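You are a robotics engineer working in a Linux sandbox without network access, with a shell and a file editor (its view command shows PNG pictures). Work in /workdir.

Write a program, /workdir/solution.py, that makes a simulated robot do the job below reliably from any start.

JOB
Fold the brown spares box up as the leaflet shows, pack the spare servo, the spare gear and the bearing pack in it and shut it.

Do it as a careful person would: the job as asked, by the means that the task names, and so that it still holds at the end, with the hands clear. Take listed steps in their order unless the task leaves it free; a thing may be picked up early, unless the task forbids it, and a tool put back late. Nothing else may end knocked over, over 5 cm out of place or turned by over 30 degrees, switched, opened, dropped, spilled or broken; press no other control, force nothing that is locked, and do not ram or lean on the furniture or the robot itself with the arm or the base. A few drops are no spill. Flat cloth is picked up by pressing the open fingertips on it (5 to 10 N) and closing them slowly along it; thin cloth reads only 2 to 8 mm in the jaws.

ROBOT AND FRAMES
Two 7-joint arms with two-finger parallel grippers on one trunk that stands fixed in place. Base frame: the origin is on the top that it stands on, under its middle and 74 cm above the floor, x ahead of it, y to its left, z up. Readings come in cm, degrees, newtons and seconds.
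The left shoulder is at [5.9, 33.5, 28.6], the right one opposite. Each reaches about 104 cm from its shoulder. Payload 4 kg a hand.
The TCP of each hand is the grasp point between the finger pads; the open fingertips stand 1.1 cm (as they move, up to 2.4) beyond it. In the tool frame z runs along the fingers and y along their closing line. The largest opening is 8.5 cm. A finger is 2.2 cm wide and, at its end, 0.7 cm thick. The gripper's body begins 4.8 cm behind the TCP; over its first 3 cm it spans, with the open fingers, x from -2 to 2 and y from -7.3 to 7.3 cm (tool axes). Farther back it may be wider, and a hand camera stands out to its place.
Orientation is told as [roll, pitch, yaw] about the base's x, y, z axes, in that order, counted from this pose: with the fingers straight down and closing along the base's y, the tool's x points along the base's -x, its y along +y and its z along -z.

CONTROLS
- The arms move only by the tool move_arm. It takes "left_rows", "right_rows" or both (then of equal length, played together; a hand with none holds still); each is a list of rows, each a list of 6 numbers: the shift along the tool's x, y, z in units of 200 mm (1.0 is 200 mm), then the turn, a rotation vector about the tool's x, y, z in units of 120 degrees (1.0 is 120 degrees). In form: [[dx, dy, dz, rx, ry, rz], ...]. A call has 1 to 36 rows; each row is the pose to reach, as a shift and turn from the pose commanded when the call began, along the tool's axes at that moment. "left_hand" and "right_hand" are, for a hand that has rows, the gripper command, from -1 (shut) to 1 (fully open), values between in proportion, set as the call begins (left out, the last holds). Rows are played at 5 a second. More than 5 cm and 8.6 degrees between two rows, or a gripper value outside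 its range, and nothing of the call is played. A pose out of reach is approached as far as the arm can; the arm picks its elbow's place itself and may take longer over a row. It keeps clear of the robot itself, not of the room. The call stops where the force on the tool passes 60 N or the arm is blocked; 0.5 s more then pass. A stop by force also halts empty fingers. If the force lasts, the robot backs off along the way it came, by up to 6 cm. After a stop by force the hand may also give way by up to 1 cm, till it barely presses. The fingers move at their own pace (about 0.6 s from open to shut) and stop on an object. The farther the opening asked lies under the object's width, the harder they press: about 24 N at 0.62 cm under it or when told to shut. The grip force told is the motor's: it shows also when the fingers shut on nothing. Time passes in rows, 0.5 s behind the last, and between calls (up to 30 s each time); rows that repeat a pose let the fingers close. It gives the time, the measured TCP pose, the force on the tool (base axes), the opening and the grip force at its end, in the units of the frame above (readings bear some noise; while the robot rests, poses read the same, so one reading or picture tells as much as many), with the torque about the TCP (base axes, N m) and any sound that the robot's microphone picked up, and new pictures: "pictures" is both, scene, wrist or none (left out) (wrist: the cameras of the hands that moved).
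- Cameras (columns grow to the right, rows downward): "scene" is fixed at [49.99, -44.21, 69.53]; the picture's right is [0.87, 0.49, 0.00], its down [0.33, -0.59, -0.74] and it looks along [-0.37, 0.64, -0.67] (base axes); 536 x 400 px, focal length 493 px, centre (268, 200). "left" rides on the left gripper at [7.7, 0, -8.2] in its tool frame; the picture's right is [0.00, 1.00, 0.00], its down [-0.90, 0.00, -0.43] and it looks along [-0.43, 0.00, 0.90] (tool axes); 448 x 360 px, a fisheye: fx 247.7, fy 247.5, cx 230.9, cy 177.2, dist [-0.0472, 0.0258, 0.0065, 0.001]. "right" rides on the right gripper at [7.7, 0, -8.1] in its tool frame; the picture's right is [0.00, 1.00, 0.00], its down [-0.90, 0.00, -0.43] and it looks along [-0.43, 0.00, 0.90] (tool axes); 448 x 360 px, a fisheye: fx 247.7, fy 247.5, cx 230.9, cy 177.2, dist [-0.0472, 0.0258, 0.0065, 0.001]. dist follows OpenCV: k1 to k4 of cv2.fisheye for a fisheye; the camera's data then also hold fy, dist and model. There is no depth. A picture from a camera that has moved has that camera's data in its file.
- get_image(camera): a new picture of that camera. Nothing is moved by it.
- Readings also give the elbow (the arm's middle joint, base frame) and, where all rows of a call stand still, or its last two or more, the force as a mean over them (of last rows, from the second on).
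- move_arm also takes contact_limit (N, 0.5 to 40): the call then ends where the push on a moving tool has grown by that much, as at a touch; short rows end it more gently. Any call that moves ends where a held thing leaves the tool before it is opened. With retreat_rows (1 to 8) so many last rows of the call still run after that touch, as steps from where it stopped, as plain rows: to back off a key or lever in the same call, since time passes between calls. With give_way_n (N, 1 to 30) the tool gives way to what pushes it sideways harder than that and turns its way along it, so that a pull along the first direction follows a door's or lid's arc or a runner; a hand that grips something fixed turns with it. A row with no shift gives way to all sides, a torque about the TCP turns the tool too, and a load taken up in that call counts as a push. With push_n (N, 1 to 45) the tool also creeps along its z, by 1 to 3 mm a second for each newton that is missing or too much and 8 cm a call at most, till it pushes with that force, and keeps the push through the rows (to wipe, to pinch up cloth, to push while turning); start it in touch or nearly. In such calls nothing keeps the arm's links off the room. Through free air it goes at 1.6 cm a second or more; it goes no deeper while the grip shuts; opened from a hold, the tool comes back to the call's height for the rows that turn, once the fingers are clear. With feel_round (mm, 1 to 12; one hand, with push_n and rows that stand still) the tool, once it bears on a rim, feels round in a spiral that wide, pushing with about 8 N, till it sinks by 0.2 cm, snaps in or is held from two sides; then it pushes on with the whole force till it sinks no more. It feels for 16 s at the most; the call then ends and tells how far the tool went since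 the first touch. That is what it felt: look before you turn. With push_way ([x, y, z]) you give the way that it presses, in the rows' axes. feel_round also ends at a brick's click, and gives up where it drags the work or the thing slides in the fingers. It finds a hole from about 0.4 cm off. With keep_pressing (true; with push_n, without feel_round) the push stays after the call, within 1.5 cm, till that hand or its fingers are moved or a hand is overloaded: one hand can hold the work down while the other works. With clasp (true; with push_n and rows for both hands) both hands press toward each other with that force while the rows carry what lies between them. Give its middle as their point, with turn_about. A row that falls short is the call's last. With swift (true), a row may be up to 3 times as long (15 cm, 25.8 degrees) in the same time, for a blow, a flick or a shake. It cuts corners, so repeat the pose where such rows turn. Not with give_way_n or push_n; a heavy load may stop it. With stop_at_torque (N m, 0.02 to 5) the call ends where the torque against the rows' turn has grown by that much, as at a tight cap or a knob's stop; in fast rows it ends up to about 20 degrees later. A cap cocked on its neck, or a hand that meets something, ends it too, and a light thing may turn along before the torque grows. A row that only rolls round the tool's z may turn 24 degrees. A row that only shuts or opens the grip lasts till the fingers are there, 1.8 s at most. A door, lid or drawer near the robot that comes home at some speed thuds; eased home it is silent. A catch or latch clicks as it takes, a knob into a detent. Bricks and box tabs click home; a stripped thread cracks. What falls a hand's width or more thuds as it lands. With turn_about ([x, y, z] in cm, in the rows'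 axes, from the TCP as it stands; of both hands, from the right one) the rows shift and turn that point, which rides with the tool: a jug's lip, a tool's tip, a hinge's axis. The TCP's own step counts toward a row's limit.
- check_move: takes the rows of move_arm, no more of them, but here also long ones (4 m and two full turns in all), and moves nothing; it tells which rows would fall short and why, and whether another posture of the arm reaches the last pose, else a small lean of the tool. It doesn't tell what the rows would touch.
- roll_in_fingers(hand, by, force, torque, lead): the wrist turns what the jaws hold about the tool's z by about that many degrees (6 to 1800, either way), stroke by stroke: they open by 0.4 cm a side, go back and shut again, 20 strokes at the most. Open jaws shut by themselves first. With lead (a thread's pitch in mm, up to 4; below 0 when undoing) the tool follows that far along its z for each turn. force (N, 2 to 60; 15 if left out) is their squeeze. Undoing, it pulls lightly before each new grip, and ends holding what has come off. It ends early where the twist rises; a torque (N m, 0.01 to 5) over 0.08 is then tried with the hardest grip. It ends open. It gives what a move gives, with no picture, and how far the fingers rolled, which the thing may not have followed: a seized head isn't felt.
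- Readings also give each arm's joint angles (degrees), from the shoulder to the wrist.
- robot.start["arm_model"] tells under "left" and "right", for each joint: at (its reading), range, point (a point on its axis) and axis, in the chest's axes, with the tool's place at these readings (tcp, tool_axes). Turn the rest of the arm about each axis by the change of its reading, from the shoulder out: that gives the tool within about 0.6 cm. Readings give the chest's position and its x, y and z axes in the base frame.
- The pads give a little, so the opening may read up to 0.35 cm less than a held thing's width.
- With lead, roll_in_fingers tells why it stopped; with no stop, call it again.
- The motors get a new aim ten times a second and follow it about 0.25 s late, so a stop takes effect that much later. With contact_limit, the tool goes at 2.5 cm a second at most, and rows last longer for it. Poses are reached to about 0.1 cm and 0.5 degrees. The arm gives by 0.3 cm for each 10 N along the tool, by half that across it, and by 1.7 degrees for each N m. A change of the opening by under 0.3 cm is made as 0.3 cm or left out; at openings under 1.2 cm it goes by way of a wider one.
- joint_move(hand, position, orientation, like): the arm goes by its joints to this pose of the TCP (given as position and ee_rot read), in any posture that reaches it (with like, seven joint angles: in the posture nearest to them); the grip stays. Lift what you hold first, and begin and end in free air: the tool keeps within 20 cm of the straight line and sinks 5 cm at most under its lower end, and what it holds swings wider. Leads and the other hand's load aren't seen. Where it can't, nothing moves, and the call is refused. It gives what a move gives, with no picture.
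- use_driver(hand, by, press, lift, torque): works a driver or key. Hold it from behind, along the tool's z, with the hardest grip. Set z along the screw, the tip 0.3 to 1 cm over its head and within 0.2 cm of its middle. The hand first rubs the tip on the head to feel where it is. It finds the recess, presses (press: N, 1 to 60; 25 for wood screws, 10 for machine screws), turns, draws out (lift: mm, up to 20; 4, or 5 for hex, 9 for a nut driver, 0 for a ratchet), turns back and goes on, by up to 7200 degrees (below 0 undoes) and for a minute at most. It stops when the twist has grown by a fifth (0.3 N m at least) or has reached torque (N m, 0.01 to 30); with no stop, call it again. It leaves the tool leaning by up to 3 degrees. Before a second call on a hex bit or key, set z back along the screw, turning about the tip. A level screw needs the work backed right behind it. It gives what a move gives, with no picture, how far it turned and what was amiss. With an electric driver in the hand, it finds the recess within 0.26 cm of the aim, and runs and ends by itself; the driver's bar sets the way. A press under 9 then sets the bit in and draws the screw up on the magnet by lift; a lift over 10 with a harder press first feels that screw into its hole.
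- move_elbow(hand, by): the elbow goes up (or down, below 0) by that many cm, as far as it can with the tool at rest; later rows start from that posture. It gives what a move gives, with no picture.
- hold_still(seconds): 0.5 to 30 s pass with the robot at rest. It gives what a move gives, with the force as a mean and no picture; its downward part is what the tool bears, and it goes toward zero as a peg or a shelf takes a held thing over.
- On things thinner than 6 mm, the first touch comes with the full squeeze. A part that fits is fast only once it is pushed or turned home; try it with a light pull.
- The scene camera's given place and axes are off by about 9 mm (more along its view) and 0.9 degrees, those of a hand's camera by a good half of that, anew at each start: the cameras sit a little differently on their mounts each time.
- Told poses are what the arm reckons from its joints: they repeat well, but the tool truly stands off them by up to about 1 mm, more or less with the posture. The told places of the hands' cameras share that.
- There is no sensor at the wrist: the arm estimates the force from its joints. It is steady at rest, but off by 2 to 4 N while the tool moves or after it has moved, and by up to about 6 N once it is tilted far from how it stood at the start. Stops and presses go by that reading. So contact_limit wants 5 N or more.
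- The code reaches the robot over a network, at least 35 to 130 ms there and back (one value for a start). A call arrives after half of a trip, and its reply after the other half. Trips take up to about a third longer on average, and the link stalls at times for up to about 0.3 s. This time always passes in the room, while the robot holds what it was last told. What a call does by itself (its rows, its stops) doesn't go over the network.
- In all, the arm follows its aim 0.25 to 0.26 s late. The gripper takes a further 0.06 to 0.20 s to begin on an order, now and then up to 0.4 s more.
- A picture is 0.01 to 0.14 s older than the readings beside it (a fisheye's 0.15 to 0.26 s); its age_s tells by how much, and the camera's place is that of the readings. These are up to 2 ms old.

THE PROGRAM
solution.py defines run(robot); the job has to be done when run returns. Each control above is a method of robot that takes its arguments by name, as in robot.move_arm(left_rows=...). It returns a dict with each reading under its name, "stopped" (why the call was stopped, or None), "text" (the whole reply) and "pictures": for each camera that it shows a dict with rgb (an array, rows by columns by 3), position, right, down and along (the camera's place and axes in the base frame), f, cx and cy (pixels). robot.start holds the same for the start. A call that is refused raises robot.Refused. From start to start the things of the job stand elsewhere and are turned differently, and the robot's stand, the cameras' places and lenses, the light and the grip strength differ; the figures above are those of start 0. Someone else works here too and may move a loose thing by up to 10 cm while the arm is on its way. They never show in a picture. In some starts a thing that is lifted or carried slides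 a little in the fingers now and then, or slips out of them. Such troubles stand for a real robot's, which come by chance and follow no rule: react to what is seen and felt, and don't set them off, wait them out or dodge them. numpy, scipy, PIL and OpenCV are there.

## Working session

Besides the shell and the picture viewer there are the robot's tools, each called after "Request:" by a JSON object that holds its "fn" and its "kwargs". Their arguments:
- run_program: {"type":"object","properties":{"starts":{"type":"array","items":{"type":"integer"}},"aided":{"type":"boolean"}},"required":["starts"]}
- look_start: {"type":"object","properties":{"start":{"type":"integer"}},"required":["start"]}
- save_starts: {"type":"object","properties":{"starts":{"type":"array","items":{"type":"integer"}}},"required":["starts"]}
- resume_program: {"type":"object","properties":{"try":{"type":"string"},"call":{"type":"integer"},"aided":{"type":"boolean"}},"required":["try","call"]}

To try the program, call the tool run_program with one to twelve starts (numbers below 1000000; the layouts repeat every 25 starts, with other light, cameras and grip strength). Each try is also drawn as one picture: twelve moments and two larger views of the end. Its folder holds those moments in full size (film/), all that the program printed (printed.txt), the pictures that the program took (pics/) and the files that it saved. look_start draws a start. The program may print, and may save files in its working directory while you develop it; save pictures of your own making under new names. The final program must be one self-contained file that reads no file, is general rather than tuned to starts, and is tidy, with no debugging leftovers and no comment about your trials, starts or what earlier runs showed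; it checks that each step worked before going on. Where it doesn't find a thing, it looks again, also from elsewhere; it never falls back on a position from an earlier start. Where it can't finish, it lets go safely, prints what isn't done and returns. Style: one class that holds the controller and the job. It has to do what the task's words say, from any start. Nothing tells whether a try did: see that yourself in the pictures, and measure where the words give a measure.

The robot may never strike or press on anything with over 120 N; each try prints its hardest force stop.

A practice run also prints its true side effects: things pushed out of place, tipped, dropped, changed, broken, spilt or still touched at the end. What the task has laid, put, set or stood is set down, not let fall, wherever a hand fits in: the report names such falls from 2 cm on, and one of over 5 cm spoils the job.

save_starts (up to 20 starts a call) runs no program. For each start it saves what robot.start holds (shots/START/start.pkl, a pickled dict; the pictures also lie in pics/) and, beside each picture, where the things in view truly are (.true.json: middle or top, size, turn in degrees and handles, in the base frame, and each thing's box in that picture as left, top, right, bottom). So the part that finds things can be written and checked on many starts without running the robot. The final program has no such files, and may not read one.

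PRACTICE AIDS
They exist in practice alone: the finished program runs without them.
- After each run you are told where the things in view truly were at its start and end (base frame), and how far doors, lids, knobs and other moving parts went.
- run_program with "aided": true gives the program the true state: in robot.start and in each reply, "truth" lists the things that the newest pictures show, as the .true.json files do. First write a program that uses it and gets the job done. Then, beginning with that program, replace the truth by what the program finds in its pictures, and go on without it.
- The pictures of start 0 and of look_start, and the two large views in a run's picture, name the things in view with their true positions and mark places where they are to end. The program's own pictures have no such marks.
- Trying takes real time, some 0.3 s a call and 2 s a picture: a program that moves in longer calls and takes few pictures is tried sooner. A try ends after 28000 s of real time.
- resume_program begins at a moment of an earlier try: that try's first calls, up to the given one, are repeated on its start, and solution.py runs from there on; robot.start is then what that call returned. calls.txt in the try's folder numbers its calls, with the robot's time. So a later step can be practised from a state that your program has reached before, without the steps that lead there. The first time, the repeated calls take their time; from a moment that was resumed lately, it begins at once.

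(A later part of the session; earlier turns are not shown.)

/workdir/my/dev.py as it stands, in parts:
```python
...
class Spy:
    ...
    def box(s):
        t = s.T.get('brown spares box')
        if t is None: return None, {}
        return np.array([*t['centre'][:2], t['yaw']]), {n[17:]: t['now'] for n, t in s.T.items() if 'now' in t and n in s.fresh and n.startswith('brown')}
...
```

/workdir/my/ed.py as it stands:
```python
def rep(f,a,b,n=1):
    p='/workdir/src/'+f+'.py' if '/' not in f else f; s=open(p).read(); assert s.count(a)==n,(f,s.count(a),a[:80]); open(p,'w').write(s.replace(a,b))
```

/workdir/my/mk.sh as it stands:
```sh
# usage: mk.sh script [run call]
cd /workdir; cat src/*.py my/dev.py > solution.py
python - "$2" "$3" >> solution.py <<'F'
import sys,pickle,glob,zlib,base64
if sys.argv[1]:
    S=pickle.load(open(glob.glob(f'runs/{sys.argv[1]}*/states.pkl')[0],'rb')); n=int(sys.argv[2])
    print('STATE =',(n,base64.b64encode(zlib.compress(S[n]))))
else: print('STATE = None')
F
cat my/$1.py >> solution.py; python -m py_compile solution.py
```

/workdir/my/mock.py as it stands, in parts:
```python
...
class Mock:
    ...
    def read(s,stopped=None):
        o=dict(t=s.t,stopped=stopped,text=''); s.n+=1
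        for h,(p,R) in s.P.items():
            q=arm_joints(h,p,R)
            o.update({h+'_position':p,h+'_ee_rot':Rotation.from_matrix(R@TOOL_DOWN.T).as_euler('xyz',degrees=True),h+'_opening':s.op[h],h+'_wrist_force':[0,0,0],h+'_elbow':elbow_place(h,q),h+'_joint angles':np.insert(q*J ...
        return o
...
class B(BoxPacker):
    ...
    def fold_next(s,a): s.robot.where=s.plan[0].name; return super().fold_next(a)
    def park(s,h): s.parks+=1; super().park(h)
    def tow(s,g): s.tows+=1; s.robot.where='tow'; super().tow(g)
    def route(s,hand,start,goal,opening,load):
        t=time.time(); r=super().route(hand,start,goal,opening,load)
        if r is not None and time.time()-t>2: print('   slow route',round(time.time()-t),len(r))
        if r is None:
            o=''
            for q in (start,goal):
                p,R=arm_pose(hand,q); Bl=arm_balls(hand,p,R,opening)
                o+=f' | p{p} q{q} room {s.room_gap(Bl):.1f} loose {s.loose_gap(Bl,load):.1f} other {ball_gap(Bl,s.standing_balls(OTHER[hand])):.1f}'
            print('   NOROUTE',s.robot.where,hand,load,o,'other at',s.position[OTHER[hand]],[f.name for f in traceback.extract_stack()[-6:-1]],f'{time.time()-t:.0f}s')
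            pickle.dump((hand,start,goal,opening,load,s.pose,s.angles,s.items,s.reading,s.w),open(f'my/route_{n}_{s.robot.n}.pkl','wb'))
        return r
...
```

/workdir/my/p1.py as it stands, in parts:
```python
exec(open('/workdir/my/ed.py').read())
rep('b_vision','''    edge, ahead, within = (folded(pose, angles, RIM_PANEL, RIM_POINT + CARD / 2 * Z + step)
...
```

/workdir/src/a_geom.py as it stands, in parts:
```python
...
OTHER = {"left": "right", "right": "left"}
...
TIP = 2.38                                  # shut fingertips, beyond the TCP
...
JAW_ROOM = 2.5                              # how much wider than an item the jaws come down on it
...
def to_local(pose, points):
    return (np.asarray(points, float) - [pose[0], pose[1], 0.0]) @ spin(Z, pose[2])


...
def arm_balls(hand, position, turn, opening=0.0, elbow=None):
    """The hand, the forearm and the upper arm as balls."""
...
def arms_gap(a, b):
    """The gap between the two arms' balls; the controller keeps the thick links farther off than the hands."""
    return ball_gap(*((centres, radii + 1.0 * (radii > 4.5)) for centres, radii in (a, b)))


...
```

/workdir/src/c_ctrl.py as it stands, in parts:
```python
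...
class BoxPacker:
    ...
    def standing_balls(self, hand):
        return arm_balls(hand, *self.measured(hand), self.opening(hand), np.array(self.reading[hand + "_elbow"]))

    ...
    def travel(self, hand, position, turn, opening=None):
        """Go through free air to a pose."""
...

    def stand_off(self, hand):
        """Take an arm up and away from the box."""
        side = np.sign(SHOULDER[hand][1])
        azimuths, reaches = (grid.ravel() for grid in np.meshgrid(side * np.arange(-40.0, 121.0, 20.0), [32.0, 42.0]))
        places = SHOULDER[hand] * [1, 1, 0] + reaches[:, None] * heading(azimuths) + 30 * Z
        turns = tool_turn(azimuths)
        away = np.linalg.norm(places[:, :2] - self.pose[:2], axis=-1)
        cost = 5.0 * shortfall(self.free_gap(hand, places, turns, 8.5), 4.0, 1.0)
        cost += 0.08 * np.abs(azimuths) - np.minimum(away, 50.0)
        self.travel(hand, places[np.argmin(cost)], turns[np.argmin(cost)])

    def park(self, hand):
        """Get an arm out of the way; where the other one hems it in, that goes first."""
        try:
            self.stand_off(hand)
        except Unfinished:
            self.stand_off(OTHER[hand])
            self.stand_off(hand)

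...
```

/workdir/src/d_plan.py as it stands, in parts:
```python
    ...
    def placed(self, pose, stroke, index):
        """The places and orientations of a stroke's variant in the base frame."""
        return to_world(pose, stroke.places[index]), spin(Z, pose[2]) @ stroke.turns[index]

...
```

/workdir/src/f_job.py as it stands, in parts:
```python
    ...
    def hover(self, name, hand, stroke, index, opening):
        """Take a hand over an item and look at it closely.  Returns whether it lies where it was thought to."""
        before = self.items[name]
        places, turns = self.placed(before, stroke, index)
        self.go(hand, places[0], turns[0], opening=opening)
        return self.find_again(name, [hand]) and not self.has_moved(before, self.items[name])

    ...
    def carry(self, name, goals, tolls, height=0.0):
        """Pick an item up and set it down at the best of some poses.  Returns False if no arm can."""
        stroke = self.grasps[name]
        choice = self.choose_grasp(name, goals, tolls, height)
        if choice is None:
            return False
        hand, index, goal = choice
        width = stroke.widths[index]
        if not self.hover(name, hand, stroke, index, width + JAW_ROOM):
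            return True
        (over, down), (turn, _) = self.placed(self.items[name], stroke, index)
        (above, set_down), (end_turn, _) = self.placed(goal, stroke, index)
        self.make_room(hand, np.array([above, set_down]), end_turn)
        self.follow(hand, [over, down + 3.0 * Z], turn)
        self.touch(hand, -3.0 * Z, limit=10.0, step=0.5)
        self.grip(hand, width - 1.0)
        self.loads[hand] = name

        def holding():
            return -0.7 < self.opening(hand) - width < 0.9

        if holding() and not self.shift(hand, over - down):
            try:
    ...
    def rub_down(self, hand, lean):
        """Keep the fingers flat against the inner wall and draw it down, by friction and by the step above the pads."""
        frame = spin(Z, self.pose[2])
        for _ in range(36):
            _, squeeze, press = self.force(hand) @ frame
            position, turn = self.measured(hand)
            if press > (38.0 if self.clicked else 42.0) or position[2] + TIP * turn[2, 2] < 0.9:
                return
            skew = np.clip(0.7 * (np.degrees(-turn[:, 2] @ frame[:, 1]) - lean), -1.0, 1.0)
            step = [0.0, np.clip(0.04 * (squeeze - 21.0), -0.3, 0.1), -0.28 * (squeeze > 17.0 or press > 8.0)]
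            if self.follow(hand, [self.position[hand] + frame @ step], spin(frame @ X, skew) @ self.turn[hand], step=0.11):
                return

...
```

```bash
cd /workdir; cat > /tmp/e.py <<'E'
exec(open('/workdir/my/ed.py').read())
rep('c_ctrl', '''    def stand_off(self, hand):
        """Take an arm up and away from the box."""''', '''    def stand_off(self, hand, wanted=None):
        """Take an arm up, away from the box and from the balls that the other arm wants to fill."""''')
rep('c_ctrl', '''        cost += 0.08 * np.abs(azimuths) - np.minimum(away, 50.0)
''', '''        cost += 0.08 * np.abs(azimuths) - np.minimum(away, 50.0)
        if wanted is not None:
            gaps = arms_gap(arm_balls(hand, places[:, None], turns[:, None], 8.5), wanted)
            cost += 5.0 * np.maximum(8.0 - gaps.min(-1), 0.0)
''')
s = open('/workdir/src/c_ctrl.py').read()
s = s[:s.index('    def park(self')] + '''    def park(self, hand, wanted=None):
        """Get an arm out of the way; where the other one hems it in, that goes first."""
        try:
            self.stand_off(hand, wanted)
        except Unfinished:
            self.stand_off(OTHER[hand])
            self.stand_off(hand, wanted)

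    def make_room(self, hand, places, turns, gap=5.0):
        """Park the other arm if it stands within a gap of these poses."""
        wanted = arm_balls(hand, places, turns, 8.5)
        if arms_gap(wanted, self.standing_balls(OTHER[hand])).min() < gap:
            self.park(OTHER[hand], wanted)

    def go(self, hand, position, turn, opening=None):
        """Travel to a pose, and get the other arm out of the way if need be."""
        self.make_room(hand, position[None], turn[None], 2.5)
        try:
            self.travel(hand, position, turn, opening)
        except Unfinished:
            self.make_room(hand, position[None], turn[None], np.inf)
            self.travel(hand, position, turn, opening)
'''
open('/workdir/src/c_ctrl.py', 'w').write(s)
rep('f_job', '''        width = stroke.widths[index]
        if not self.hover(name, hand, stroke, index, width + JAW_ROOM):
            return True
        (over, down), (turn, _) = self.placed(self.items[name], stroke, index)
        (above, set_down), (end_turn, _) = self.placed(goal, stroke, index)
        self.make_room(hand, np.array([above, set_down]), end_turn)
''', '''        width = stroke.widths[index]
        ends = [self.placed(pose, stroke, index) for pose in (self.items[name], goal)]
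        self.make_room(hand, *map(np.concatenate, zip(*ends)))
        if not self.hover(name, hand, stroke, index, width + JAW_ROOM):
            return True
        (over, down), (turn, _) = self.placed(self.items[name], stroke, index)
        (above, set_down), (end_turn, _) = ends[1]
''')
E
python /tmp/e.py; sed -i 's/def park(s,h): s.parks+=1; super().park(h)/def park(s,*a): s.parks+=1; super().park(*a)/; s/def route(s,hand,start,goal,opening,load):/def route(s,hand,start,goal,opening):\n        load=s.loads[hand]/; s/super().route(hand,start,goal,opening,load)/super().route(hand,start,goal,opening)/' my/mock.py; (timeout 560 python my/mock.py 6 3 16 0 > my/o1.txt 2>&1 & timeout 560 python my/mock.py 10 7 14 23 > my/o2.txt 2>&1; wait); cat my/o1.txt my/o2.txt | cut -c1-250
```

```text
   WARN wall top right joint 10 4 gap 19.1 room -0.1 ['fold_next', 'latch_inner_wall', 'rub_down', 'follow', 'play']
   WARN wall top right joint 9 4 gap 19.4 room -0.1 ['fold_next', 'latch_inner_wall', 'rub_down', 'follow', 'play']
   WARN wall top right joint 9 4 gap 19.6 room -0.1 ['fold_next', 'latch_inner_wall', 'rub_down', 'follow', 'play']
   WARN wall top right joint 9 4 gap 19.8 room -0.2 ['fold_next', 'latch_inner_wall', 'rub_down', 'follow', 'play']
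   WARN wall top right joint 8 4 gap 20.0 room -0.2 ['fold_next', 'latch_inner_wall', 'rub_down', 'follow', 'play']
   WARN wall top right joint 8 4 gap 20.2 room -0.2 ['fold_next', 'latch_inner_wall', 'rub_down', 'follow', 'play']
   WARN wall top right joint 8 4 gap 20.5 room -1.2 ['fold_next', 'latch_inner_wall', 'rub_down', 'follow', 'play']
   WARN wall top right joint 8 4 gap 20.7 room -1.0 ['fold_next', 'latch_inner_wall', 'rub_down', 'follow', 'play']
   WARN wall top right joint 8 4 gap 20.8 room -1.0 ['fold_next', 'latch_inner_wall', 'shift', 'follow', 'play']
   WARN wall top right joint 6 4 gap 21.0 room -1.0 ['fold_next', 'latch_inner_wall', 'rub_down', 'follow', 'play']
   WARN wall top right joint 5 4 gap 21.6 room -1.5 ['fold_next', 'latch_inner_wall', 'rub_down', 'follow', 'play']
   WARN wall top right joint 5 4 gap 22.0 room -1.7 ['fold_next', 'latch_inner_wall', 'rub_down', 'follow', 'play']
   WARN wall top right joint 5 4 gap 22.3 room -1.7 ['fold_next', 'latch_inner_wall', 'rub_down', 'follow', 'play']
   WARN wall top right joint 4 4 gap 22.5 room -2.7 ['fold_next', 'latch_inner_wall', 'rub_down', 'follow', 'play']
   WARN wall top right joint 4 4 gap 22.8 room -2.7 ['fold_next', 'latch_inner_wall', 'rub_down', 'follow', 'play']
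   WARN wall top right joint 4 4 gap 23.0 room -2.7 ['fold_next', 'latch_inner_wall', 'rub_down', 'follow', 'play']
   WARN wall top right joint 4 4 gap 23.2 room -2.7 ['fold_next', 'latch_inner_wall', 'rub_down', 'follow', 'play']
   WARN wall top right joint 3 4 gap 23.5 room -3.1 ['fold_next', 'latch_inner_wall', 'rub_down', 'follow', 'play']
   WARN wall top right joint 3 4 gap 23.7 room -3.1 ['fold_next', 'latch_inner_wall', 'rub_down', 'follow', 'play']
   WARN wall top right joint 3 4 gap 23.9 room -3.2 ['fold_next', 'latch_inner_wall', 'rub_down', 'follow', 'play']
   WARN wall top right joint 3 4 gap 24.2 room -3.1 ['fold_next', 'latch_inner_wall', 'rub_down', 'follow', 'play']
   WARN wall top right joint 2 4 gap 24.4 room -3.2 ['fold_next', 'latch_inner_wall', 'rub_down', 'follow', 'play']
   WARN wall top right joint 2 4 gap 24.7 room -3.2 ['fold_next', 'latch_inner_wall', 'rub_down', 'follow', 'play']
   WARN wall top right joint 2 4 gap 24.9 room -3.2 ['fold_next', 'latch_inner_wall', 'rub_down', 'follow', 'play']
   WARN wall top right joint 2 4 gap 25.1 room -3.5 ['fold_next', 'latch_inner_wall', 'rub_down', 'follow', 'play']
   WARN wall top right joint 1 4 gap 25.4 room -3.5 ['fold_next', 'latch_inner_wall', 'rub_down', 'follow', 'play']
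   WARN wall top right joint 1 4 gap 25.6 room -3.5 ['fold_next', 'latch_inner_wall', 'rub_down', 'follow', 'play']
   WARN wall top right joint 1 4 gap 25.9 room -3.5 ['fold_next', 'latch_inner_wall', 'rub_down', 'follow', 'play']
   WARN wall top right joint 1 4 gap 26.1 room -3.5 ['fold_next', 'latch_inner_wall', 'rub_down', 'follow', 'play']
   WARN wall top right joint 1 4 gap 26.4 room -3.5 ['fold_next', 'latch_inner_wall', 'rub_down', 'follow', 'play']
   WARN wall top right joint 0 4 gap 26.6 room -3.5 ['fold_next', 'latch_inner_wall', 'rub_down', 'follow', 'play']
   WARN wall top right joint 0 4 gap 26.9 room -4.1 ['fold_next', 'latch_inner_wall', 'rub_down', 'follow', 'play']
   WARN wall top right joint 0 4 gap 27.1 room -4.1 ['fold_next', 'latch_inner_wall', 'rub_down', 'follow', 'play']
   WARN wall top right joint 0 4 gap 27.4 room -4.1 ['fold_next', 'latch_inner_wall', 'rub_down', 'follow', 'play']
   WARN wall top right joint 0 4 gap 27.6 room -4.1 ['fold_next', 'latch_inner_wall', 'rub_down', 'follow', 'play']
   WARN wall top right joint -1 4 gap 27.9 room -4.4 ['fold_next', 'latch_inner_wall', 'rub_down', 'follow', 'play']
   WARN wall top right joint -1 4 gap 28.1 room -4.4 ['fold_next', 'latch_inner_wall', 'rub_down', 'follow', 'play']
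   WARN wall top right joint -1 4 gap 28.4 room -4.4 ['fold_next', 'latch_inner_wall', 'rub_down', 'follow', 'play']
   WARN wall top right joint -1 4 gap 28.6 room -5.0 ['fold_next', 'latch_inner_wall', 'rub_down', 'follow', 'play']
   WARN wall top right joint -1 4 gap 28.9 room -5.1 ['fold_next', 'latch_inner_wall', 'rub_down', 'follow', 'play']
   WARN wall top right joint -2 4 gap 29.1 room -5.2 ['fold_next', 'latch_inner_wall', 'rub_down', 'follow', 'play']
   WARN wall top right joint -2 4 gap 29.4 room -5.2 ['fold_next', 'latch_inner_wall', 'rub_down', 'follow', 'play']
   WARN wall top right joint -2 4 gap 29.7 room -5.7 ['fold_next', 'latch_inner_wall', 'rub_down', 'follow', 'play']
   WARN wall top right joint -2 4 gap 29.9 room -5.5 ['fold_next', 'latch_inner_wall', 'rub_down', 'follow', 'play']
   WARN wall top right joint -2 4 gap 30.2 room -5.5 ['fold_next', 'latch_inner_wall', 'rub_down', 'follow', 'play']
   WARN wall top right joint -2 4 gap 30.3 room -5.5 ['fold_next', 'latch_inner_wall', 'shift', 'follow', 'play']
   WARN wall top right joint -2 4 gap 30.3 room -5.5 ['fold_next', 'fold_next', 'latch_inner_wall', 'follow', 'play']
   WARN wall top right joint -1 4 gap 28.7 room -5.7 ['fold_next', 'fold_next', 'latch_inner_wall', 'follow', 'play']
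   WARN wall top right joint 5 4 gap 12.7 room -4.7 ['do_steps', 'fold_next', 'fold_next', 'follow', 'play']
6 ok t=1135 calls=555 cpu=23 parks=7 tows=5 cal=7  servo[24. 17.]->r[ 38. -42.] gear[7. 9.]->r[ 30. -50.] pack[ 22. -44.]->r[ 22. -58.] servo[ 38. -42.]->r[23. 25.] gear[ 30. -50.]->r[30. 23.] pack[ 22. -58.]->r[28. 17.]
   WARN wall top right joint -2 2 gap 23.5 room 3.9 ['fold_next', 'latch_inner_wall', 'rub_down', 'follow', 'play']
   WARN wall top right joint -3 2 gap 23.8 room 3.9 ['fold_next', 'latch_inner_wall', 'rub_down', 'follow', 'play']
   WARN wall top right joint -3 2 gap 24.0 room 4.0 ['fold_next', 'latch_inner_wall', 'rub_down', 'follow', 'play']
   WARN wall top right joint -4 2 gap 24.3 room 3.9 ['fold_next', 'latch_inner_wall', 'rub_down', 'follow', 'play']
   WARN wall top right joint -4 2 gap 24.6 room 3.9 ['fold_next', 'latch_inner_wall', 'rub_down', 'follow', 'play']
   WARN wall top right joint -5 2 gap 24.9 room 3.9 ['fold_next', 'latch_inner_wall', 'rub_down', 'follow', 'play']
   WARN wall top right joint -5 2 gap 25.2 room 4.0 ['fold_next', 'latch_inner_wall', 'rub_down', 'follow', 'play']
   WARN wall top right joint -6 2 gap 25.5 room 4.1 ['fold_next', 'latch_inner_wall', 'rub_down', 'follow', 'play']
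   WARN wall top right joint -6 2 gap 25.8 room 4.1 ['fold_next', 'latch_inner_wall', 'rub_down', 'follow', 'play']
   WARN wall top right joint -7 2 gap 26.1 room 4.1 ['fold_next', 'latch_inner_wall', 'rub_down', 'follow', 'play']
   WARN wall top right joint -7 2 gap 26.3 room 4.1 ['fold_next', 'latch_inner_wall', 'rub_down', 'follow', 'play']
   WARN wall top right joint -8 2 gap 26.6 room 4.1 ['fold_next', 'latch_inner_wall', 'rub_down', 'follow', 'play']
   WARN wall top right joint -8 2 gap 26.9 room 4.1 ['fold_next', 'latch_inner_wall', 'rub_down', 'follow', 'play']
   WARN wall top right joint -9 2 gap 27.2 room 4.1 ['fold_next', 'latch_inner_wall', 'rub_down', 'follow', 'play']
   WARN wall top right joint -10 2 gap 27.5 room 4.1 ['fold_next', 'latch_inner_wall', 'rub_down', 'follow', 'play']
   WARN wall top right joint -10 2 gap 27.8 room 4.1 ['fold_next', 'latch_inner_wall', 'rub_down', 'follow', 'play']
   WARN wall top right joint -11 2 gap 28.1 room 4.1 ['fold_next', 'latch_inner_wall', 'rub_down', 'follow', 'play']
   WARN wall top right joint -11 2 gap 28.4 room 4.1 ['fold_next', 'latch_inner_wall', 'rub_down', 'follow', 'play']
   WARN wall top right joint -12 2 gap 28.7 room 4.1 ['fold_next', 'latch_inner_wall', 'rub_down', 'follow', 'play']
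   WARN wall top right joint -12 2 gap 29.0 room 4.1 ['fold_next', 'latch_inner_wall', 'rub_down', 'follow', 'play']
   WARN wall top right joint -13 2 gap 29.2 room 4.1 ['fold_next', 'latch_inner_wall', 'rub_down', 'follow', 'play']
   WARN wall top right joint -13 2 gap 29.5 room 4.1 ['fold_next', 'latch_inner_wall', 'rub_down', 'follow', 'play']
   WARN wall top right joint -14 2 gap 29.8 room 4.1 ['fold_next', 'latch_inner_wall', 'rub_down', 'follow', 'play']
   WARN wall top right joint -15 2 gap 30.1 room 4.1 ['fold_next', 'latch_inner_wall', 'rub_down', 'follow', 'play']
   WARN wall top right joint -15 2 gap 30.4 room 4.1 ['fold_next', 'latch_inner_wall', 'rub_down', 'follow', 'play']
   WARN wall top right joint -16 2 gap 30.7 room 4.1 ['fold_next', 'latch_inner_wall', 'rub_down', 'follow', 'play']
   WARN wall top right joint -16 2 gap 30.9 room 4.1 ['fold_next', 'latch_inner_wall', 'shift', 'follow', 'play']
   WARN wall top right joint -16 2 gap 30.9 room 4.1 ['fold_next', 'fold_next', 'latch_inner_wall', 'follow', 'play']
   WARN wall top right joint -15 2 gap 29.3 room 4.1 ['fold_next', 'fold_next', 'latch_inner_wall', 'follow', 'play']
   WARN wall top right joint -11 2 gap 9.9 room 2.8 ['do_steps', 'fold_next', 'fold_next', 'follow', 'play']
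3 ok t=1120 calls=558 cpu=29 parks=12 tows=5 cal=7  servo[  6. -22.]->l[ -2. -14.] gear[ 18. -19.]->l[22. 66.] pack[19. 55.]->l[10. 58.] servo[ -2. -14.]->l[ 18. -20.] gear[22. 66.]->l[ 23. -16.] pack[10. 58.]->l[ 27. -21.]
   WARN wall top right joint 19 5 gap 16.2 room -0.1 ['fold_next', 'latch_inner_wall', 'rub_down', 'follow', 'play']
   WARN wall top right joint 20 5 gap 16.4 room -0.3 ['fold_next', 'latch_inner_wall', 'rub_down', 'follow', 'play']
   WARN wall top right joint 20 5 gap 16.6 room -0.3 ['fold_next', 'latch_inner_wall', 'rub_down', 'follow', 'play']
   WARN wall top right joint 20 5 gap 16.9 room -0.3 ['fold_next', 'latch_inner_wall', 'rub_down', 'follow', 'play']
   WARN wall top right joint 20 5 gap 17.1 room -0.3 ['fold_next', 'latch_inner_wall', 'rub_down', 'follow', 'play']
   WARN wall top right joint 21 5 gap 17.4 room -0.6 ['fold_next', 'latch_inner_wall', 'rub_down', 'follow', 'play']
   WARN wall top right joint 21 5 gap 17.6 room -0.6 ['fold_next', 'latch_inner_wall', 'rub_down', 'follow', 'play']
   WARN wall top right joint 21 4 gap 17.9 room -0.6 ['fold_next', 'latch_inner_wall', 'rub_down', 'follow', 'play']
   WARN wall top right joint 21 4 gap 18.1 room -0.6 ['fold_next', 'latch_inner_wall', 'rub_down', 'follow', 'play']
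   WARN wall top right joint 20 4 gap 18.3 room -0.7 ['fold_next', 'latch_inner_wall', 'rub_down', 'follow', 'play']
   WARN wall top right joint 20 4 gap 18.6 room -0.7 ['fold_next', 'latch_inner_wall', 'rub_down', 'follow', 'play']
   WARN wall top right joint 20 4 gap 18.8 room -0.7 ['fold_next', 'latch_inner_wall', 'rub_down', 'follow', 'play']
   WARN wall top right joint 19 4 gap 19.1 room -0.7 ['fold_next', 'latch_inner_wall', 'rub_down', 'follow', 'play']
   WARN wall top right joint 19 4 gap 19.4 room -0.7 ['fold_next', 'latch_inner_wall', 'rub_down', 'follow', 'play']
   WARN wall top right joint 19 4 gap 19.6 room -0.7 ['fold_next', 'latch_inner_wall', 'rub_down', 'follow', 'play']
   WARN wall top right joint 19 4 gap 19.9 room -0.6 ['fold_next', 'latch_inner_wall', 'rub_down', 'follow', 'play']
   WARN wall top right joint 18 4 gap 20.1 room -0.6 ['fold_next', 'latch_inner_wall', 'rub_down', 'follow', 'play']
   WARN wall top right joint 18 4 gap 20.4 room -0.6 ['fold_next', 'latch_inner_wall', 'rub_down', 'follow', 'play']
   WARN wall top right joint 18 4 gap 20.6 room -0.6 ['fold_next', 'latch_inner_wall', 'rub_down', 'follow', 'play']
   WARN wall top right joint 18 4 gap 20.9 room -0.3 ['fold_next', 'latch_inner_wall', 'rub_down', 'follow', 'play']
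   WARN wall top right joint 17 4 gap 21.1 room -0.8 ['fold_next', 'latch_inner_wall', 'rub_down', 'follow', 'play']
   WARN wall top right joint 17 4 gap 21.3 room -0.8 ['fold_next', 'latch_inner_wall', 'shift', 'follow', 'play']
   WARN wall top right joint 16 4 gap 21.6 room -1.3 ['fold_next', 'latch_inner_wall', 'rub_down', 'follow', 'play']
   WARN wall top right joint 15 4 gap 22.2 room -1.3 ['fold_next', 'latch_inner_wall', 'rub_down', 'follow', 'play']
   WARN wall top right joint 14 4 gap 22.6 room -1.3 ['fold_next', 'latch_inner_wall', 'rub_down', 'follow', 'play']
   WARN wall top right joint 14 4 gap 23.0 room -1.7 ['fold_next', 'latch_inner_wall', 'rub_down', 'follow', 'play']
   WARN wall top right joint 14 4 gap 23.2 room -2.5 ['fold_next', 'latch_inner_wall', 'rub_down', 'follow', 'play']
   WARN wall top right joint 14 4 gap 23.5 room -2.5 ['fold_next', 'latch_inner_wall', 'rub_down', 'follow', 'play']
   WARN wall top right joint 13 4 gap 23.8 room -2.5 ['fold_next', 'latch_inner_wall', 'rub_down', 'follow', 'play']
   WARN wall top right joint 13 4 gap 24.0 room -3.0 ['fold_next', 'latch_inner_wall', 'rub_down', 'follow', 'play']
   WARN wall top right joint 13 4 gap 24.3 room -3.0 ['fold_next', 'latch_inner_wall', 'rub_down', 'follow', 'play']
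   WARN wall top right joint 13 4 gap 24.6 room -3.0 ['fold_next', 'latch_inner_wall', 'rub_down', 'follow', 'play']
   WARN wall top right joint 12 4 gap 24.8 room -3.7 ['fold_next', 'latch_inner_wall', 'rub_down', 'follow', 'play']
   WARN wall top right joint 12 4 gap 25.1 room -3.7 ['fold_next', 'latch_inner_wall', 'rub_down', 'follow', 'play']
   WARN wall top right joint 12 4 gap 25.4 room -4.2 ['fold_next', 'latch_inner_wall', 'rub_down', 'follow', 'play']
   WARN wall top right joint 12 4 gap 25.6 room -4.2 ['fold_next', 'latch_inner_wall', 'rub_down', 'follow', 'play']
   WARN wall top right joint 11 4 gap 25.9 room -4.2 ['fold_next', 'latch_inner_wall', 'rub_down', 'follow', 'play']
   WARN wall top right joint 11 4 gap 26.2 room -4.4 ['fold_next', 'latch_inner_wall', 'rub_down', 'follow', 'play']
   WARN wall top right joint 11 4 gap 26.4 room -4.4 ['fold_next', 'latch_inner_wall', 'rub_down', 'follow', 'play']
   WARN wall top right joint 11 4 gap 26.7 room -3.8 ['fold_next', 'latch_inner_wall', 'rub_down', 'follow', 'play']
   WARN wall top right joint 10 4 gap 27.0 room -3.8 ['fold_next', 'latch_inner_wall', 'rub_down', 'follow', 'play']
   WARN wall top right joint 10 4 gap 27.3 room -4.4 ['fold_next', 'latch_inner_wall', 'rub_down', 'follow', 'play']
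   WARN wall top right joint 10 4 gap 27.5 room -4.4 ['fold_next', 'latch_inner_wall', 'rub_down', 'follow', 'play']
   WARN wall top right joint 10 4 gap 27.8 room -4.4 ['fold_next', 'latch_inner_wall', 'rub_down', 'follow', 'play']
   WARN wall top right joint 10 4 gap 28.1 room -4.4 ['fold_next', 'latch_inner_wall', 'rub_down', 'follow', 'play']
   WARN wall top right joint 9 4 gap 28.3 room -4.4 ['fold_next', 'latch_inner_wall', 'rub_down', 'follow', 'play']
   WARN wall top right joint 9 4 gap 28.6 room -4.2 ['fold_next', 'latch_inner_wall', 'rub_down', 'follow', 'play']
< truncated lines 129-263 >
...gap 25.2 room 4.0 ['fold_next', 'latch_inner_wall', 'rub_down', 'follow', 'play']
   WARN wall top right joint -6 2 gap 25.5 room 4.0 ['fold_next', 'latch_inner_wall', 'rub_down', 'follow', 'play']
   WARN wall top right joint -6 2 gap 25.8 room 4.0 ['fold_next', 'latch_inner_wall', 'rub_down', 'follow', 'play']
   WARN wall top right joint -7 2 gap 26.1 room 4.0 ['fold_next', 'latch_inner_wall', 'rub_down', 'follow', 'play']
   WARN wall top right joint -8 2 gap 26.3 room 4.0 ['fold_next', 'latch_inner_wall', 'rub_down', 'follow', 'play']
   WARN wall top right joint -8 2 gap 26.6 room 4.0 ['fold_next', 'latch_inner_wall', 'rub_down', 'follow', 'play']
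   WARN wall top right joint -9 2 gap 26.9 room 4.0 ['fold_next', 'latch_inner_wall', 'rub_down', 'follow', 'play']
   WARN wall top right joint -9 2 gap 27.2 room 4.0 ['fold_next', 'latch_inner_wall', 'rub_down', 'follow', 'play']
   WARN wall top right joint -10 2 gap 27.5 room 4.0 ['fold_next', 'latch_inner_wall', 'rub_down', 'follow', 'play']
   WARN wall top right joint -10 2 gap 27.8 room 4.0 ['fold_next', 'latch_inner_wall', 'rub_down', 'follow', 'play']
   WARN wall top right joint -11 2 gap 28.1 room 4.0 ['fold_next', 'latch_inner_wall', 'rub_down', 'follow', 'play']
   WARN wall top right joint -11 2 gap 28.4 room 4.0 ['fold_next', 'latch_inner_wall', 'rub_down', 'follow', 'play']
   WARN wall top right joint -12 2 gap 28.7 room 4.0 ['fold_next', 'latch_inner_wall', 'rub_down', 'follow', 'play']
   WARN wall top right joint -13 2 gap 29.0 room 4.0 ['fold_next', 'latch_inner_wall', 'rub_down', 'follow', 'play']
   WARN wall top right joint -13 2 gap 29.2 room 4.0 ['fold_next', 'latch_inner_wall', 'rub_down', 'follow', 'play']
   WARN wall top right joint -14 2 gap 29.5 room 4.0 ['fold_next', 'latch_inner_wall', 'rub_down', 'follow', 'play']
   WARN wall top right joint -14 2 gap 29.8 room 4.0 ['fold_next', 'latch_inner_wall', 'rub_down', 'follow', 'play']
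   WARN wall top right joint -15 2 gap 30.1 room 4.0 ['fold_next', 'latch_inner_wall', 'rub_down', 'follow', 'play']
   WARN wall top right joint -15 2 gap 30.4 room 4.0 ['fold_next', 'latch_inner_wall', 'rub_down', 'follow', 'play']
   WARN wall top right joint -16 2 gap 30.7 room 4.0 ['fold_next', 'latch_inner_wall', 'rub_down', 'follow', 'play']
   WARN wall top right joint -16 2 gap 30.9 room 4.0 ['fold_next', 'latch_inner_wall', 'shift', 'follow', 'play']
   WARN wall top right joint -16 2 gap 30.9 room 4.0 ['fold_next', 'fold_next', 'latch_inner_wall', 'follow', 'play']
   WARN wall top right joint -15 2 gap 29.3 room 4.0 ['fold_next', 'fold_next', 'latch_inner_wall', 'follow', 'play']
   WARN wall top right joint -11 2 gap 9.9 room 2.8 ['do_steps', 'fold_next', 'fold_next', 'follow', 'play']
   slow route 4 277
7 ok t=1145 calls=556 cpu=32 parks=9 tows=5 cal=7  servo[ 27. -15.]->l[  2. -18.] gear[ 12. -16.]->l[-18.  58.] pack[20. 58.]->l[18. 62.] servo[  2. -18.]->l[ 18. -21.] gear[-18.  58.]->l[ 23. -17.] pack[18. 62.]->l[ 27. -22.]
   WARN wall top right joint -2 4 gap 19.8 room 4.2 ['fold_next', 'latch_inner_wall', 'rub_down', 'follow', 'play']
   WARN wall top right joint -2 4 gap 19.9 room 4.5 ['fold_next', 'latch_inner_wall', 'rub_down', 'follow', 'play']
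   WARN wall top right joint -2 4 gap 20.0 room 4.5 ['fold_next', 'latch_inner_wall', 'rub_down', 'follow', 'play']
   WARN wall top right joint -2 4 gap 20.1 room 4.5 ['fold_next', 'latch_inner_wall', 'rub_down', 'follow', 'play']
   WARN wall top right joint -2 4 gap 20.2 room 4.5 ['fold_next', 'latch_inner_wall', 'rub_down', 'follow', 'play']
   WARN wall top right joint -3 4 gap 20.3 room 4.5 ['fold_next', 'latch_inner_wall', 'rub_down', 'follow', 'play']
   WARN wall top right joint -3 4 gap 20.4 room 4.5 ['fold_next', 'latch_inner_wall', 'rub_down', 'follow', 'play']
   WARN wall top right joint -3 4 gap 20.5 room 4.5 ['fold_next', 'latch_inner_wall', 'rub_down', 'follow', 'play']
   WARN wall top right joint -3 4 gap 20.7 room 4.5 ['fold_next', 'latch_inner_wall', 'rub_down', 'follow', 'play']
   WARN wall top right joint -3 4 gap 20.8 room 3.8 ['fold_next', 'latch_inner_wall', 'rub_down', 'follow', 'play']
   WARN wall top right joint -4 4 gap 20.9 room 3.8 ['fold_next', 'latch_inner_wall', 'rub_down', 'follow', 'play']
   WARN wall top right joint -4 4 gap 21.1 room 3.8 ['fold_next', 'latch_inner_wall', 'rub_down', 'follow', 'play']
   WARN wall top right joint -4 4 gap 21.2 room 3.4 ['fold_next', 'latch_inner_wall', 'rub_down', 'follow', 'play']
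   WARN wall top right joint -4 4 gap 21.3 room 3.4 ['fold_next', 'latch_inner_wall', 'rub_down', 'follow', 'play']
   WARN wall top right joint -4 4 gap 21.5 room 3.4 ['fold_next', 'latch_inner_wall', 'rub_down', 'follow', 'play']
   WARN wall top right joint -5 4 gap 21.6 room 3.4 ['fold_next', 'latch_inner_wall', 'rub_down', 'follow', 'play']
   WARN wall top right joint -5 4 gap 21.8 room 2.6 ['fold_next', 'latch_inner_wall', 'rub_down', 'follow', 'play']
   WARN wall top right joint -5 4 gap 21.9 room 2.6 ['fold_next', 'latch_inner_wall', 'rub_down', 'follow', 'play']
   WARN wall top right joint -5 4 gap 22.1 room 2.6 ['fold_next', 'latch_inner_wall', 'rub_down', 'follow', 'play']
   WARN wall top right joint -5 4 gap 22.2 room 1.8 ['fold_next', 'latch_inner_wall', 'rub_down', 'follow', 'play']
   WARN wall top right joint -5 4 gap 22.4 room 1.8 ['fold_next', 'latch_inner_wall', 'rub_down', 'follow', 'play']
   WARN wall top right joint -6 4 gap 22.5 room 1.2 ['fold_next', 'latch_inner_wall', 'rub_down', 'follow', 'play']
   WARN wall top right joint -6 4 gap 22.6 room 1.2 ['fold_next', 'latch_inner_wall', 'shift', 'follow', 'play']
   WARN wall top right joint -6 4 gap 22.4 room 1.2 ['fold_next', 'fold_next', 'latch_inner_wall', 'follow', 'play']
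   WARN wall top right joint -5 4 gap 21.4 room 1.8 ['fold_next', 'fold_next', 'latch_inner_wall', 'follow', 'play']
   WARN wall top right joint -2 4 gap 9.9 room 3.9 ['do_steps', 'fold_next', 'fold_next', 'follow', 'play']
14 ok t=1070 calls=535 cpu=13 parks=10 tows=4 cal=7  servo[48. 51.]->l[78. 34.] gear[25. 58.]->l[ -6. -14.] servo[78. 34.]->l[33. 34.] gear[ -6. -14.]->l[39. 31.] pack[  3. -10.]->l[36. 25.]
   WARN tow left joint 26 5 gap 12.5 room -0.1 ['fold_next', 'latch_inner_wall', 'rub_down', 'follow', 'play']
   WARN tow left joint 27 5 gap 12.8 room -0.1 ['fold_next', 'latch_inner_wall', 'rub_down', 'follow', 'play']
   WARN tow left joint 27 5 gap 13.1 room -0.3 ['fold_next', 'latch_inner_wall', 'rub_down', 'follow', 'play']
   WARN tow left joint 27 5 gap 13.3 room -0.3 ['fold_next', 'latch_inner_wall', 'rub_down', 'follow', 'play']
   WARN tow left joint 28 5 gap 13.6 room -0.6 ['fold_next', 'latch_inner_wall', 'rub_down', 'follow', 'play']
   WARN tow left joint 28 5 gap 13.9 room -0.6 ['fold_next', 'latch_inner_wall', 'rub_down', 'follow', 'play']
   WARN tow left joint 28 5 gap 14.2 room -0.6 ['fold_next', 'latch_inner_wall', 'rub_down', 'follow', 'play']
   WARN tow left joint 29 5 gap 14.5 room -0.7 ['fold_next', 'latch_inner_wall', 'rub_down', 'follow', 'play']
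   WARN tow left joint 29 5 gap 14.8 room -0.7 ['fold_next', 'latch_inner_wall', 'rub_down', 'follow', 'play']
   WARN tow left joint 29 4 gap 15.1 room -0.7 ['fold_next', 'latch_inner_wall', 'rub_down', 'follow', 'play']
   WARN tow left joint 28 4 gap 15.4 room -0.7 ['fold_next', 'latch_inner_wall', 'rub_down', 'follow', 'play']
   WARN tow left joint 28 4 gap 15.6 room -0.7 ['fold_next', 'latch_inner_wall', 'rub_down', 'follow', 'play']
   WARN tow left joint 28 4 gap 15.9 room -0.6 ['fold_next', 'latch_inner_wall', 'rub_down', 'follow', 'play']
   WARN tow left joint 28 4 gap 16.2 room -0.6 ['fold_next', 'latch_inner_wall', 'rub_down', 'follow', 'play']
   WARN tow left joint 28 4 gap 16.4 room -0.6 ['fold_next', 'latch_inner_wall', 'shift', 'follow', 'play']
   WARN tow left joint 28 4 gap 16.5 room -0.6 ['fold_next', 'latch_inner_wall', 'rub_down', 'follow', 'play']
   WARN tow left joint 28 4 gap 16.7 room -0.6 ['fold_next', 'latch_inner_wall', 'rub_down', 'follow', 'play']
   WARN tow left joint 28 4 gap 16.9 room -0.3 ['fold_next', 'latch_inner_wall', 'rub_down', 'follow', 'play']
   WARN tow left joint 28 4 gap 17.2 room -0.3 ['fold_next', 'latch_inner_wall', 'rub_down', 'follow', 'play']
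   WARN tow left joint 28 4 gap 17.5 room -0.3 ['fold_next', 'latch_inner_wall', 'rub_down', 'follow', 'play']
   WARN tow left joint 27 4 gap 17.8 room -0.6 ['fold_next', 'latch_inner_wall', 'rub_down', 'follow', 'play']
   WARN tow left joint 27 4 gap 18.1 room -0.6 ['fold_next', 'latch_inner_wall', 'rub_down', 'follow', 'play']
   WARN tow left joint 27 4 gap 18.4 room -1.5 ['fold_next', 'latch_inner_wall', 'rub_down', 'follow', 'play']
   WARN tow left joint 26 4 gap 18.7 room -1.7 ['fold_next', 'latch_inner_wall', 'rub_down', 'follow', 'play']
   WARN tow left joint 26 4 gap 18.9 room -1.7 ['fold_next', 'latch_inner_wall', 'rub_down', 'follow', 'play']
   WARN tow left joint 26 4 gap 19.2 room -1.7 ['fold_next', 'latch_inner_wall', 'rub_down', 'follow', 'play']
   WARN tow left joint 26 2 gap 19.5 room -1.7 ['fold_next', 'latch_inner_wall', 'rub_down', 'follow', 'play']
   WARN tow left joint 25 2 gap 19.8 room -1.7 ['fold_next', 'latch_inner_wall', 'rub_down', 'follow', 'play']
   WARN tow left joint 25 2 gap 20.1 room -1.8 ['fold_next', 'latch_inner_wall', 'rub_down', 'follow', 'play']
   WARN tow left joint 24 2 gap 20.4 room -2.4 ['fold_next', 'latch_inner_wall', 'rub_down', 'follow', 'play']
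   WARN tow left joint 24 2 gap 20.7 room -2.4 ['fold_next', 'latch_inner_wall', 'rub_down', 'follow', 'play']
   WARN tow left joint 23 2 gap 21.0 room -2.8 ['fold_next', 'latch_inner_wall', 'rub_down', 'follow', 'play']
   WARN tow left joint 23 2 gap 21.3 room -2.8 ['fold_next', 'latch_inner_wall', 'rub_down', 'follow', 'play']
   WARN tow left joint 22 2 gap 21.6 room -3.7 ['fold_next', 'latch_inner_wall', 'rub_down', 'follow', 'play']
   WARN tow left joint 22 2 gap 21.9 room -3.7 ['fold_next', 'latch_inner_wall', 'rub_down', 'follow', 'play']
   WARN tow left joint 21 2 gap 22.2 room -3.7 ['fold_next', 'latch_inner_wall', 'rub_down', 'follow', 'play']
   WARN tow left joint 21 2 gap 22.5 room -3.7 ['fold_next', 'latch_inner_wall', 'rub_down', 'follow', 'play']
   WARN tow left joint 21 2 gap 22.8 room -4.2 ['fold_next', 'latch_inner_wall', 'rub_down', 'follow', 'play']
   WARN tow left joint 20 2 gap 23.1 room -4.4 ['fold_next', 'latch_inner_wall', 'rub_down', 'follow', 'play']
   WARN tow left joint 20 2 gap 23.4 room -4.4 ['fold_next', 'latch_inner_wall', 'rub_down', 'follow', 'play']
   WARN tow left joint 19 2 gap 23.6 room -4.4 ['fold_next', 'latch_inner_wall', 'rub_down', 'follow', 'play']
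   WARN tow left joint 19 2 gap 23.9 room -3.8 ['fold_next', 'latch_inner_wall', 'rub_down', 'follow', 'play']
   WARN tow left joint 18 2 gap 24.2 room -3.8 ['fold_next', 'latch_inner_wall', 'rub_down', 'follow', 'play']
   WARN tow left joint 18 2 gap 24.5 room -3.8 ['fold_next', 'latch_inner_wall', 'rub_down', 'follow', 'play']
   WARN tow left joint 17 2 gap 24.8 room -4.1 ['fold_next', 'latch_inner_wall', 'rub_down', 'follow', 'play']
   WARN tow left joint 17 2 gap 25.1 room -4.1 ['fold_next', 'latch_inner_wall', 'rub_down', 'follow', 'play']
   WARN tow left joint 17 2 gap 25.4 room -4.1 ['fold_next', 'latch_inner_wall', 'rub_down', 'follow', 'play']
   WARN tow left joint 16 2 gap 25.7 room -4.1 ['fold_next', 'latch_inner_wall', 'rub_down', 'follow', 'play']
   WARN tow left joint 16 2 gap 26.0 room -4.1 ['fold_next', 'latch_inner_wall', 'rub_down', 'follow', 'play']
   WARN tow left joint 15 2 gap 26.3 room -3.5 ['fold_next', 'latch_inner_wall', 'rub_down', 'follow', 'play']
   WARN tow left joint 15 2 gap 26.6 room -3.5 ['fold_next', 'latch_inner_wall', 'rub_down', 'follow', 'play']
   WARN tow left joint 15 2 gap 26.8 room -3.5 ['fold_next', 'latch_inner_wall', 'shift', 'follow', 'play']
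   WARN tow left joint 14 2 gap 27.0 room -3.5 ['fold_next', 'latch_inner_wall', 'rub_down', 'follow', 'play']
   WARN tow left joint 13 2 gap 27.4 room -3.5 ['fold_next', 'latch_inner_wall', 'rub_down', 'follow', 'play']
   WARN tow left joint 13 2 gap 27.8 room -3.4 ['fold_next', 'latch_inner_wall', 'rub_down', 'follow', 'play']
   WARN tow left joint 12 2 gap 28.1 room -3.4 ['fold_next', 'latch_inner_wall', 'rub_down', 'follow', 'play']
   WARN tow left joint 12 2 gap 28.4 room -3.4 ['fold_next', 'latch_inner_wall', 'rub_down', 'follow', 'play']
   WARN tow left joint 11 2 gap 28.7 room -2.8 ['fold_next', 'latch_inner_wall', 'rub_down', 'follow', 'play']
   WARN tow left joint 11 2 gap 29.0 room -2.8 ['fold_next', 'latch_inner_wall', 'rub_down', 'follow', 'play']
   WARN tow left joint 11 2 gap 29.3 room -3.5 ['fold_next', 'latch_inner_wall', 'rub_down', 'follow', 'play']
   WARN tow left joint 10 2 gap 29.6 room -3.5 ['fold_next', 'latch_inner_wall', 'rub_down', 'follow', 'play']
   WARN tow left joint 10 2 gap 29.9 room -2.7 ['fold_next', 'latch_inner_wall', 'rub_down', 'follow', 'play']
   WARN tow left joint 9 2 gap 30.2 room -2.7 ['fold_next', 'latch_inner_wall', 'rub_down', 'follow', 'play']
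   WARN tow left joint 9 2 gap 30.5 room -2.7 ['fold_next', 'latch_inner_wall', 'rub_down', 'follow', 'play']
   WARN tow left joint 9 2 gap 30.8 room -1.9 ['fold_next', 'latch_inner_wall', 'rub_down', 'follow', 'play']
   WARN tow left joint 8 2 gap 31.1 room -2.2 ['fold_next', 'latch_inner_wall', 'rub_down', 'follow', 'play']
   WARN tow left joint 8 2 gap 31.3 room -2.2 ['fold_next', 'latch_inner_wall', 'rub_down', 'follow', 'play']
   WARN tow left joint 8 2 gap 31.6 room -2.2 ['fold_next', 'latch_inner_wall', 'rub_down', 'follow', 'play']
   WARN tow left joint 7 2 gap 31.9 room -1.3 ['fold_next', 'latch_inner_wall', 'rub_down', 'follow', 'play']
   WARN tow left joint 7 2 gap 32.2 room -1.3 ['fold_next', 'latch_inner_wall', 'rub_down', 'follow', 'play']
   WARN tow left joint 7 2 gap 32.5 room -1.3 ['fold_next', 'latch_inner_wall', 'rub_down', 'follow', 'play']
   WARN tow left joint 6 2 gap 32.8 room -1.3 ['fold_next', 'latch_inner_wall', 'rub_down', 'follow', 'play']
   WARN tow left joint 6 2 gap 33.1 room -0.5 ['fold_next', 'latch_inner_wall', 'rub_down', 'follow', 'play']
   WARN tow left joint 6 2 gap 33.4 room -0.5 ['fold_next', 'latch_inner_wall', 'rub_down', 'follow', 'play']
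   WARN tow left joint 5 2 gap 33.7 room -0.5 ['fold_next', 'latch_inner_wall', 'rub_down', 'follow', 'play']
   WARN tow left joint 5 2 gap 34.0 room -0.5 ['fold_next', 'latch_inner_wall', 'rub_down', 'follow', 'play']
   WARN tow left joint 4 2 gap 15.7 room -2.1 ['do_steps', 'fold_next', 'fold_next', 'follow', 'play']
23 ok t=1123 calls=554 cpu=24 parks=11 tows=7 cal=7  pack[ 25. -17.]->l[42. 38.] servo[17. 43.]->l[ 28. -21.] gear[15. 54.]->l[ 28. -27.] pack[42. 38.]->l[ 21. -27.]
```

```bash
cd /workdir; cat > /tmp/e.py <<'E'
exec(open('/workdir/my/ed.py').read())
rep('f_job', '''            if press > (38.0 if self.clicked else 42.0) or position[2] + TIP * turn[2, 2] < 0.9:
                return
''', '''            _, y, z = to_local(self.pose, position + TIP * turn[:, 2])
            if press > (38.0 if self.clicked else 42.0) or z < 0.9 or y < -7.6:
                return
''')
E
python /tmp/e.py; sh my/mk.sh jv
```

```text
(no output)
```

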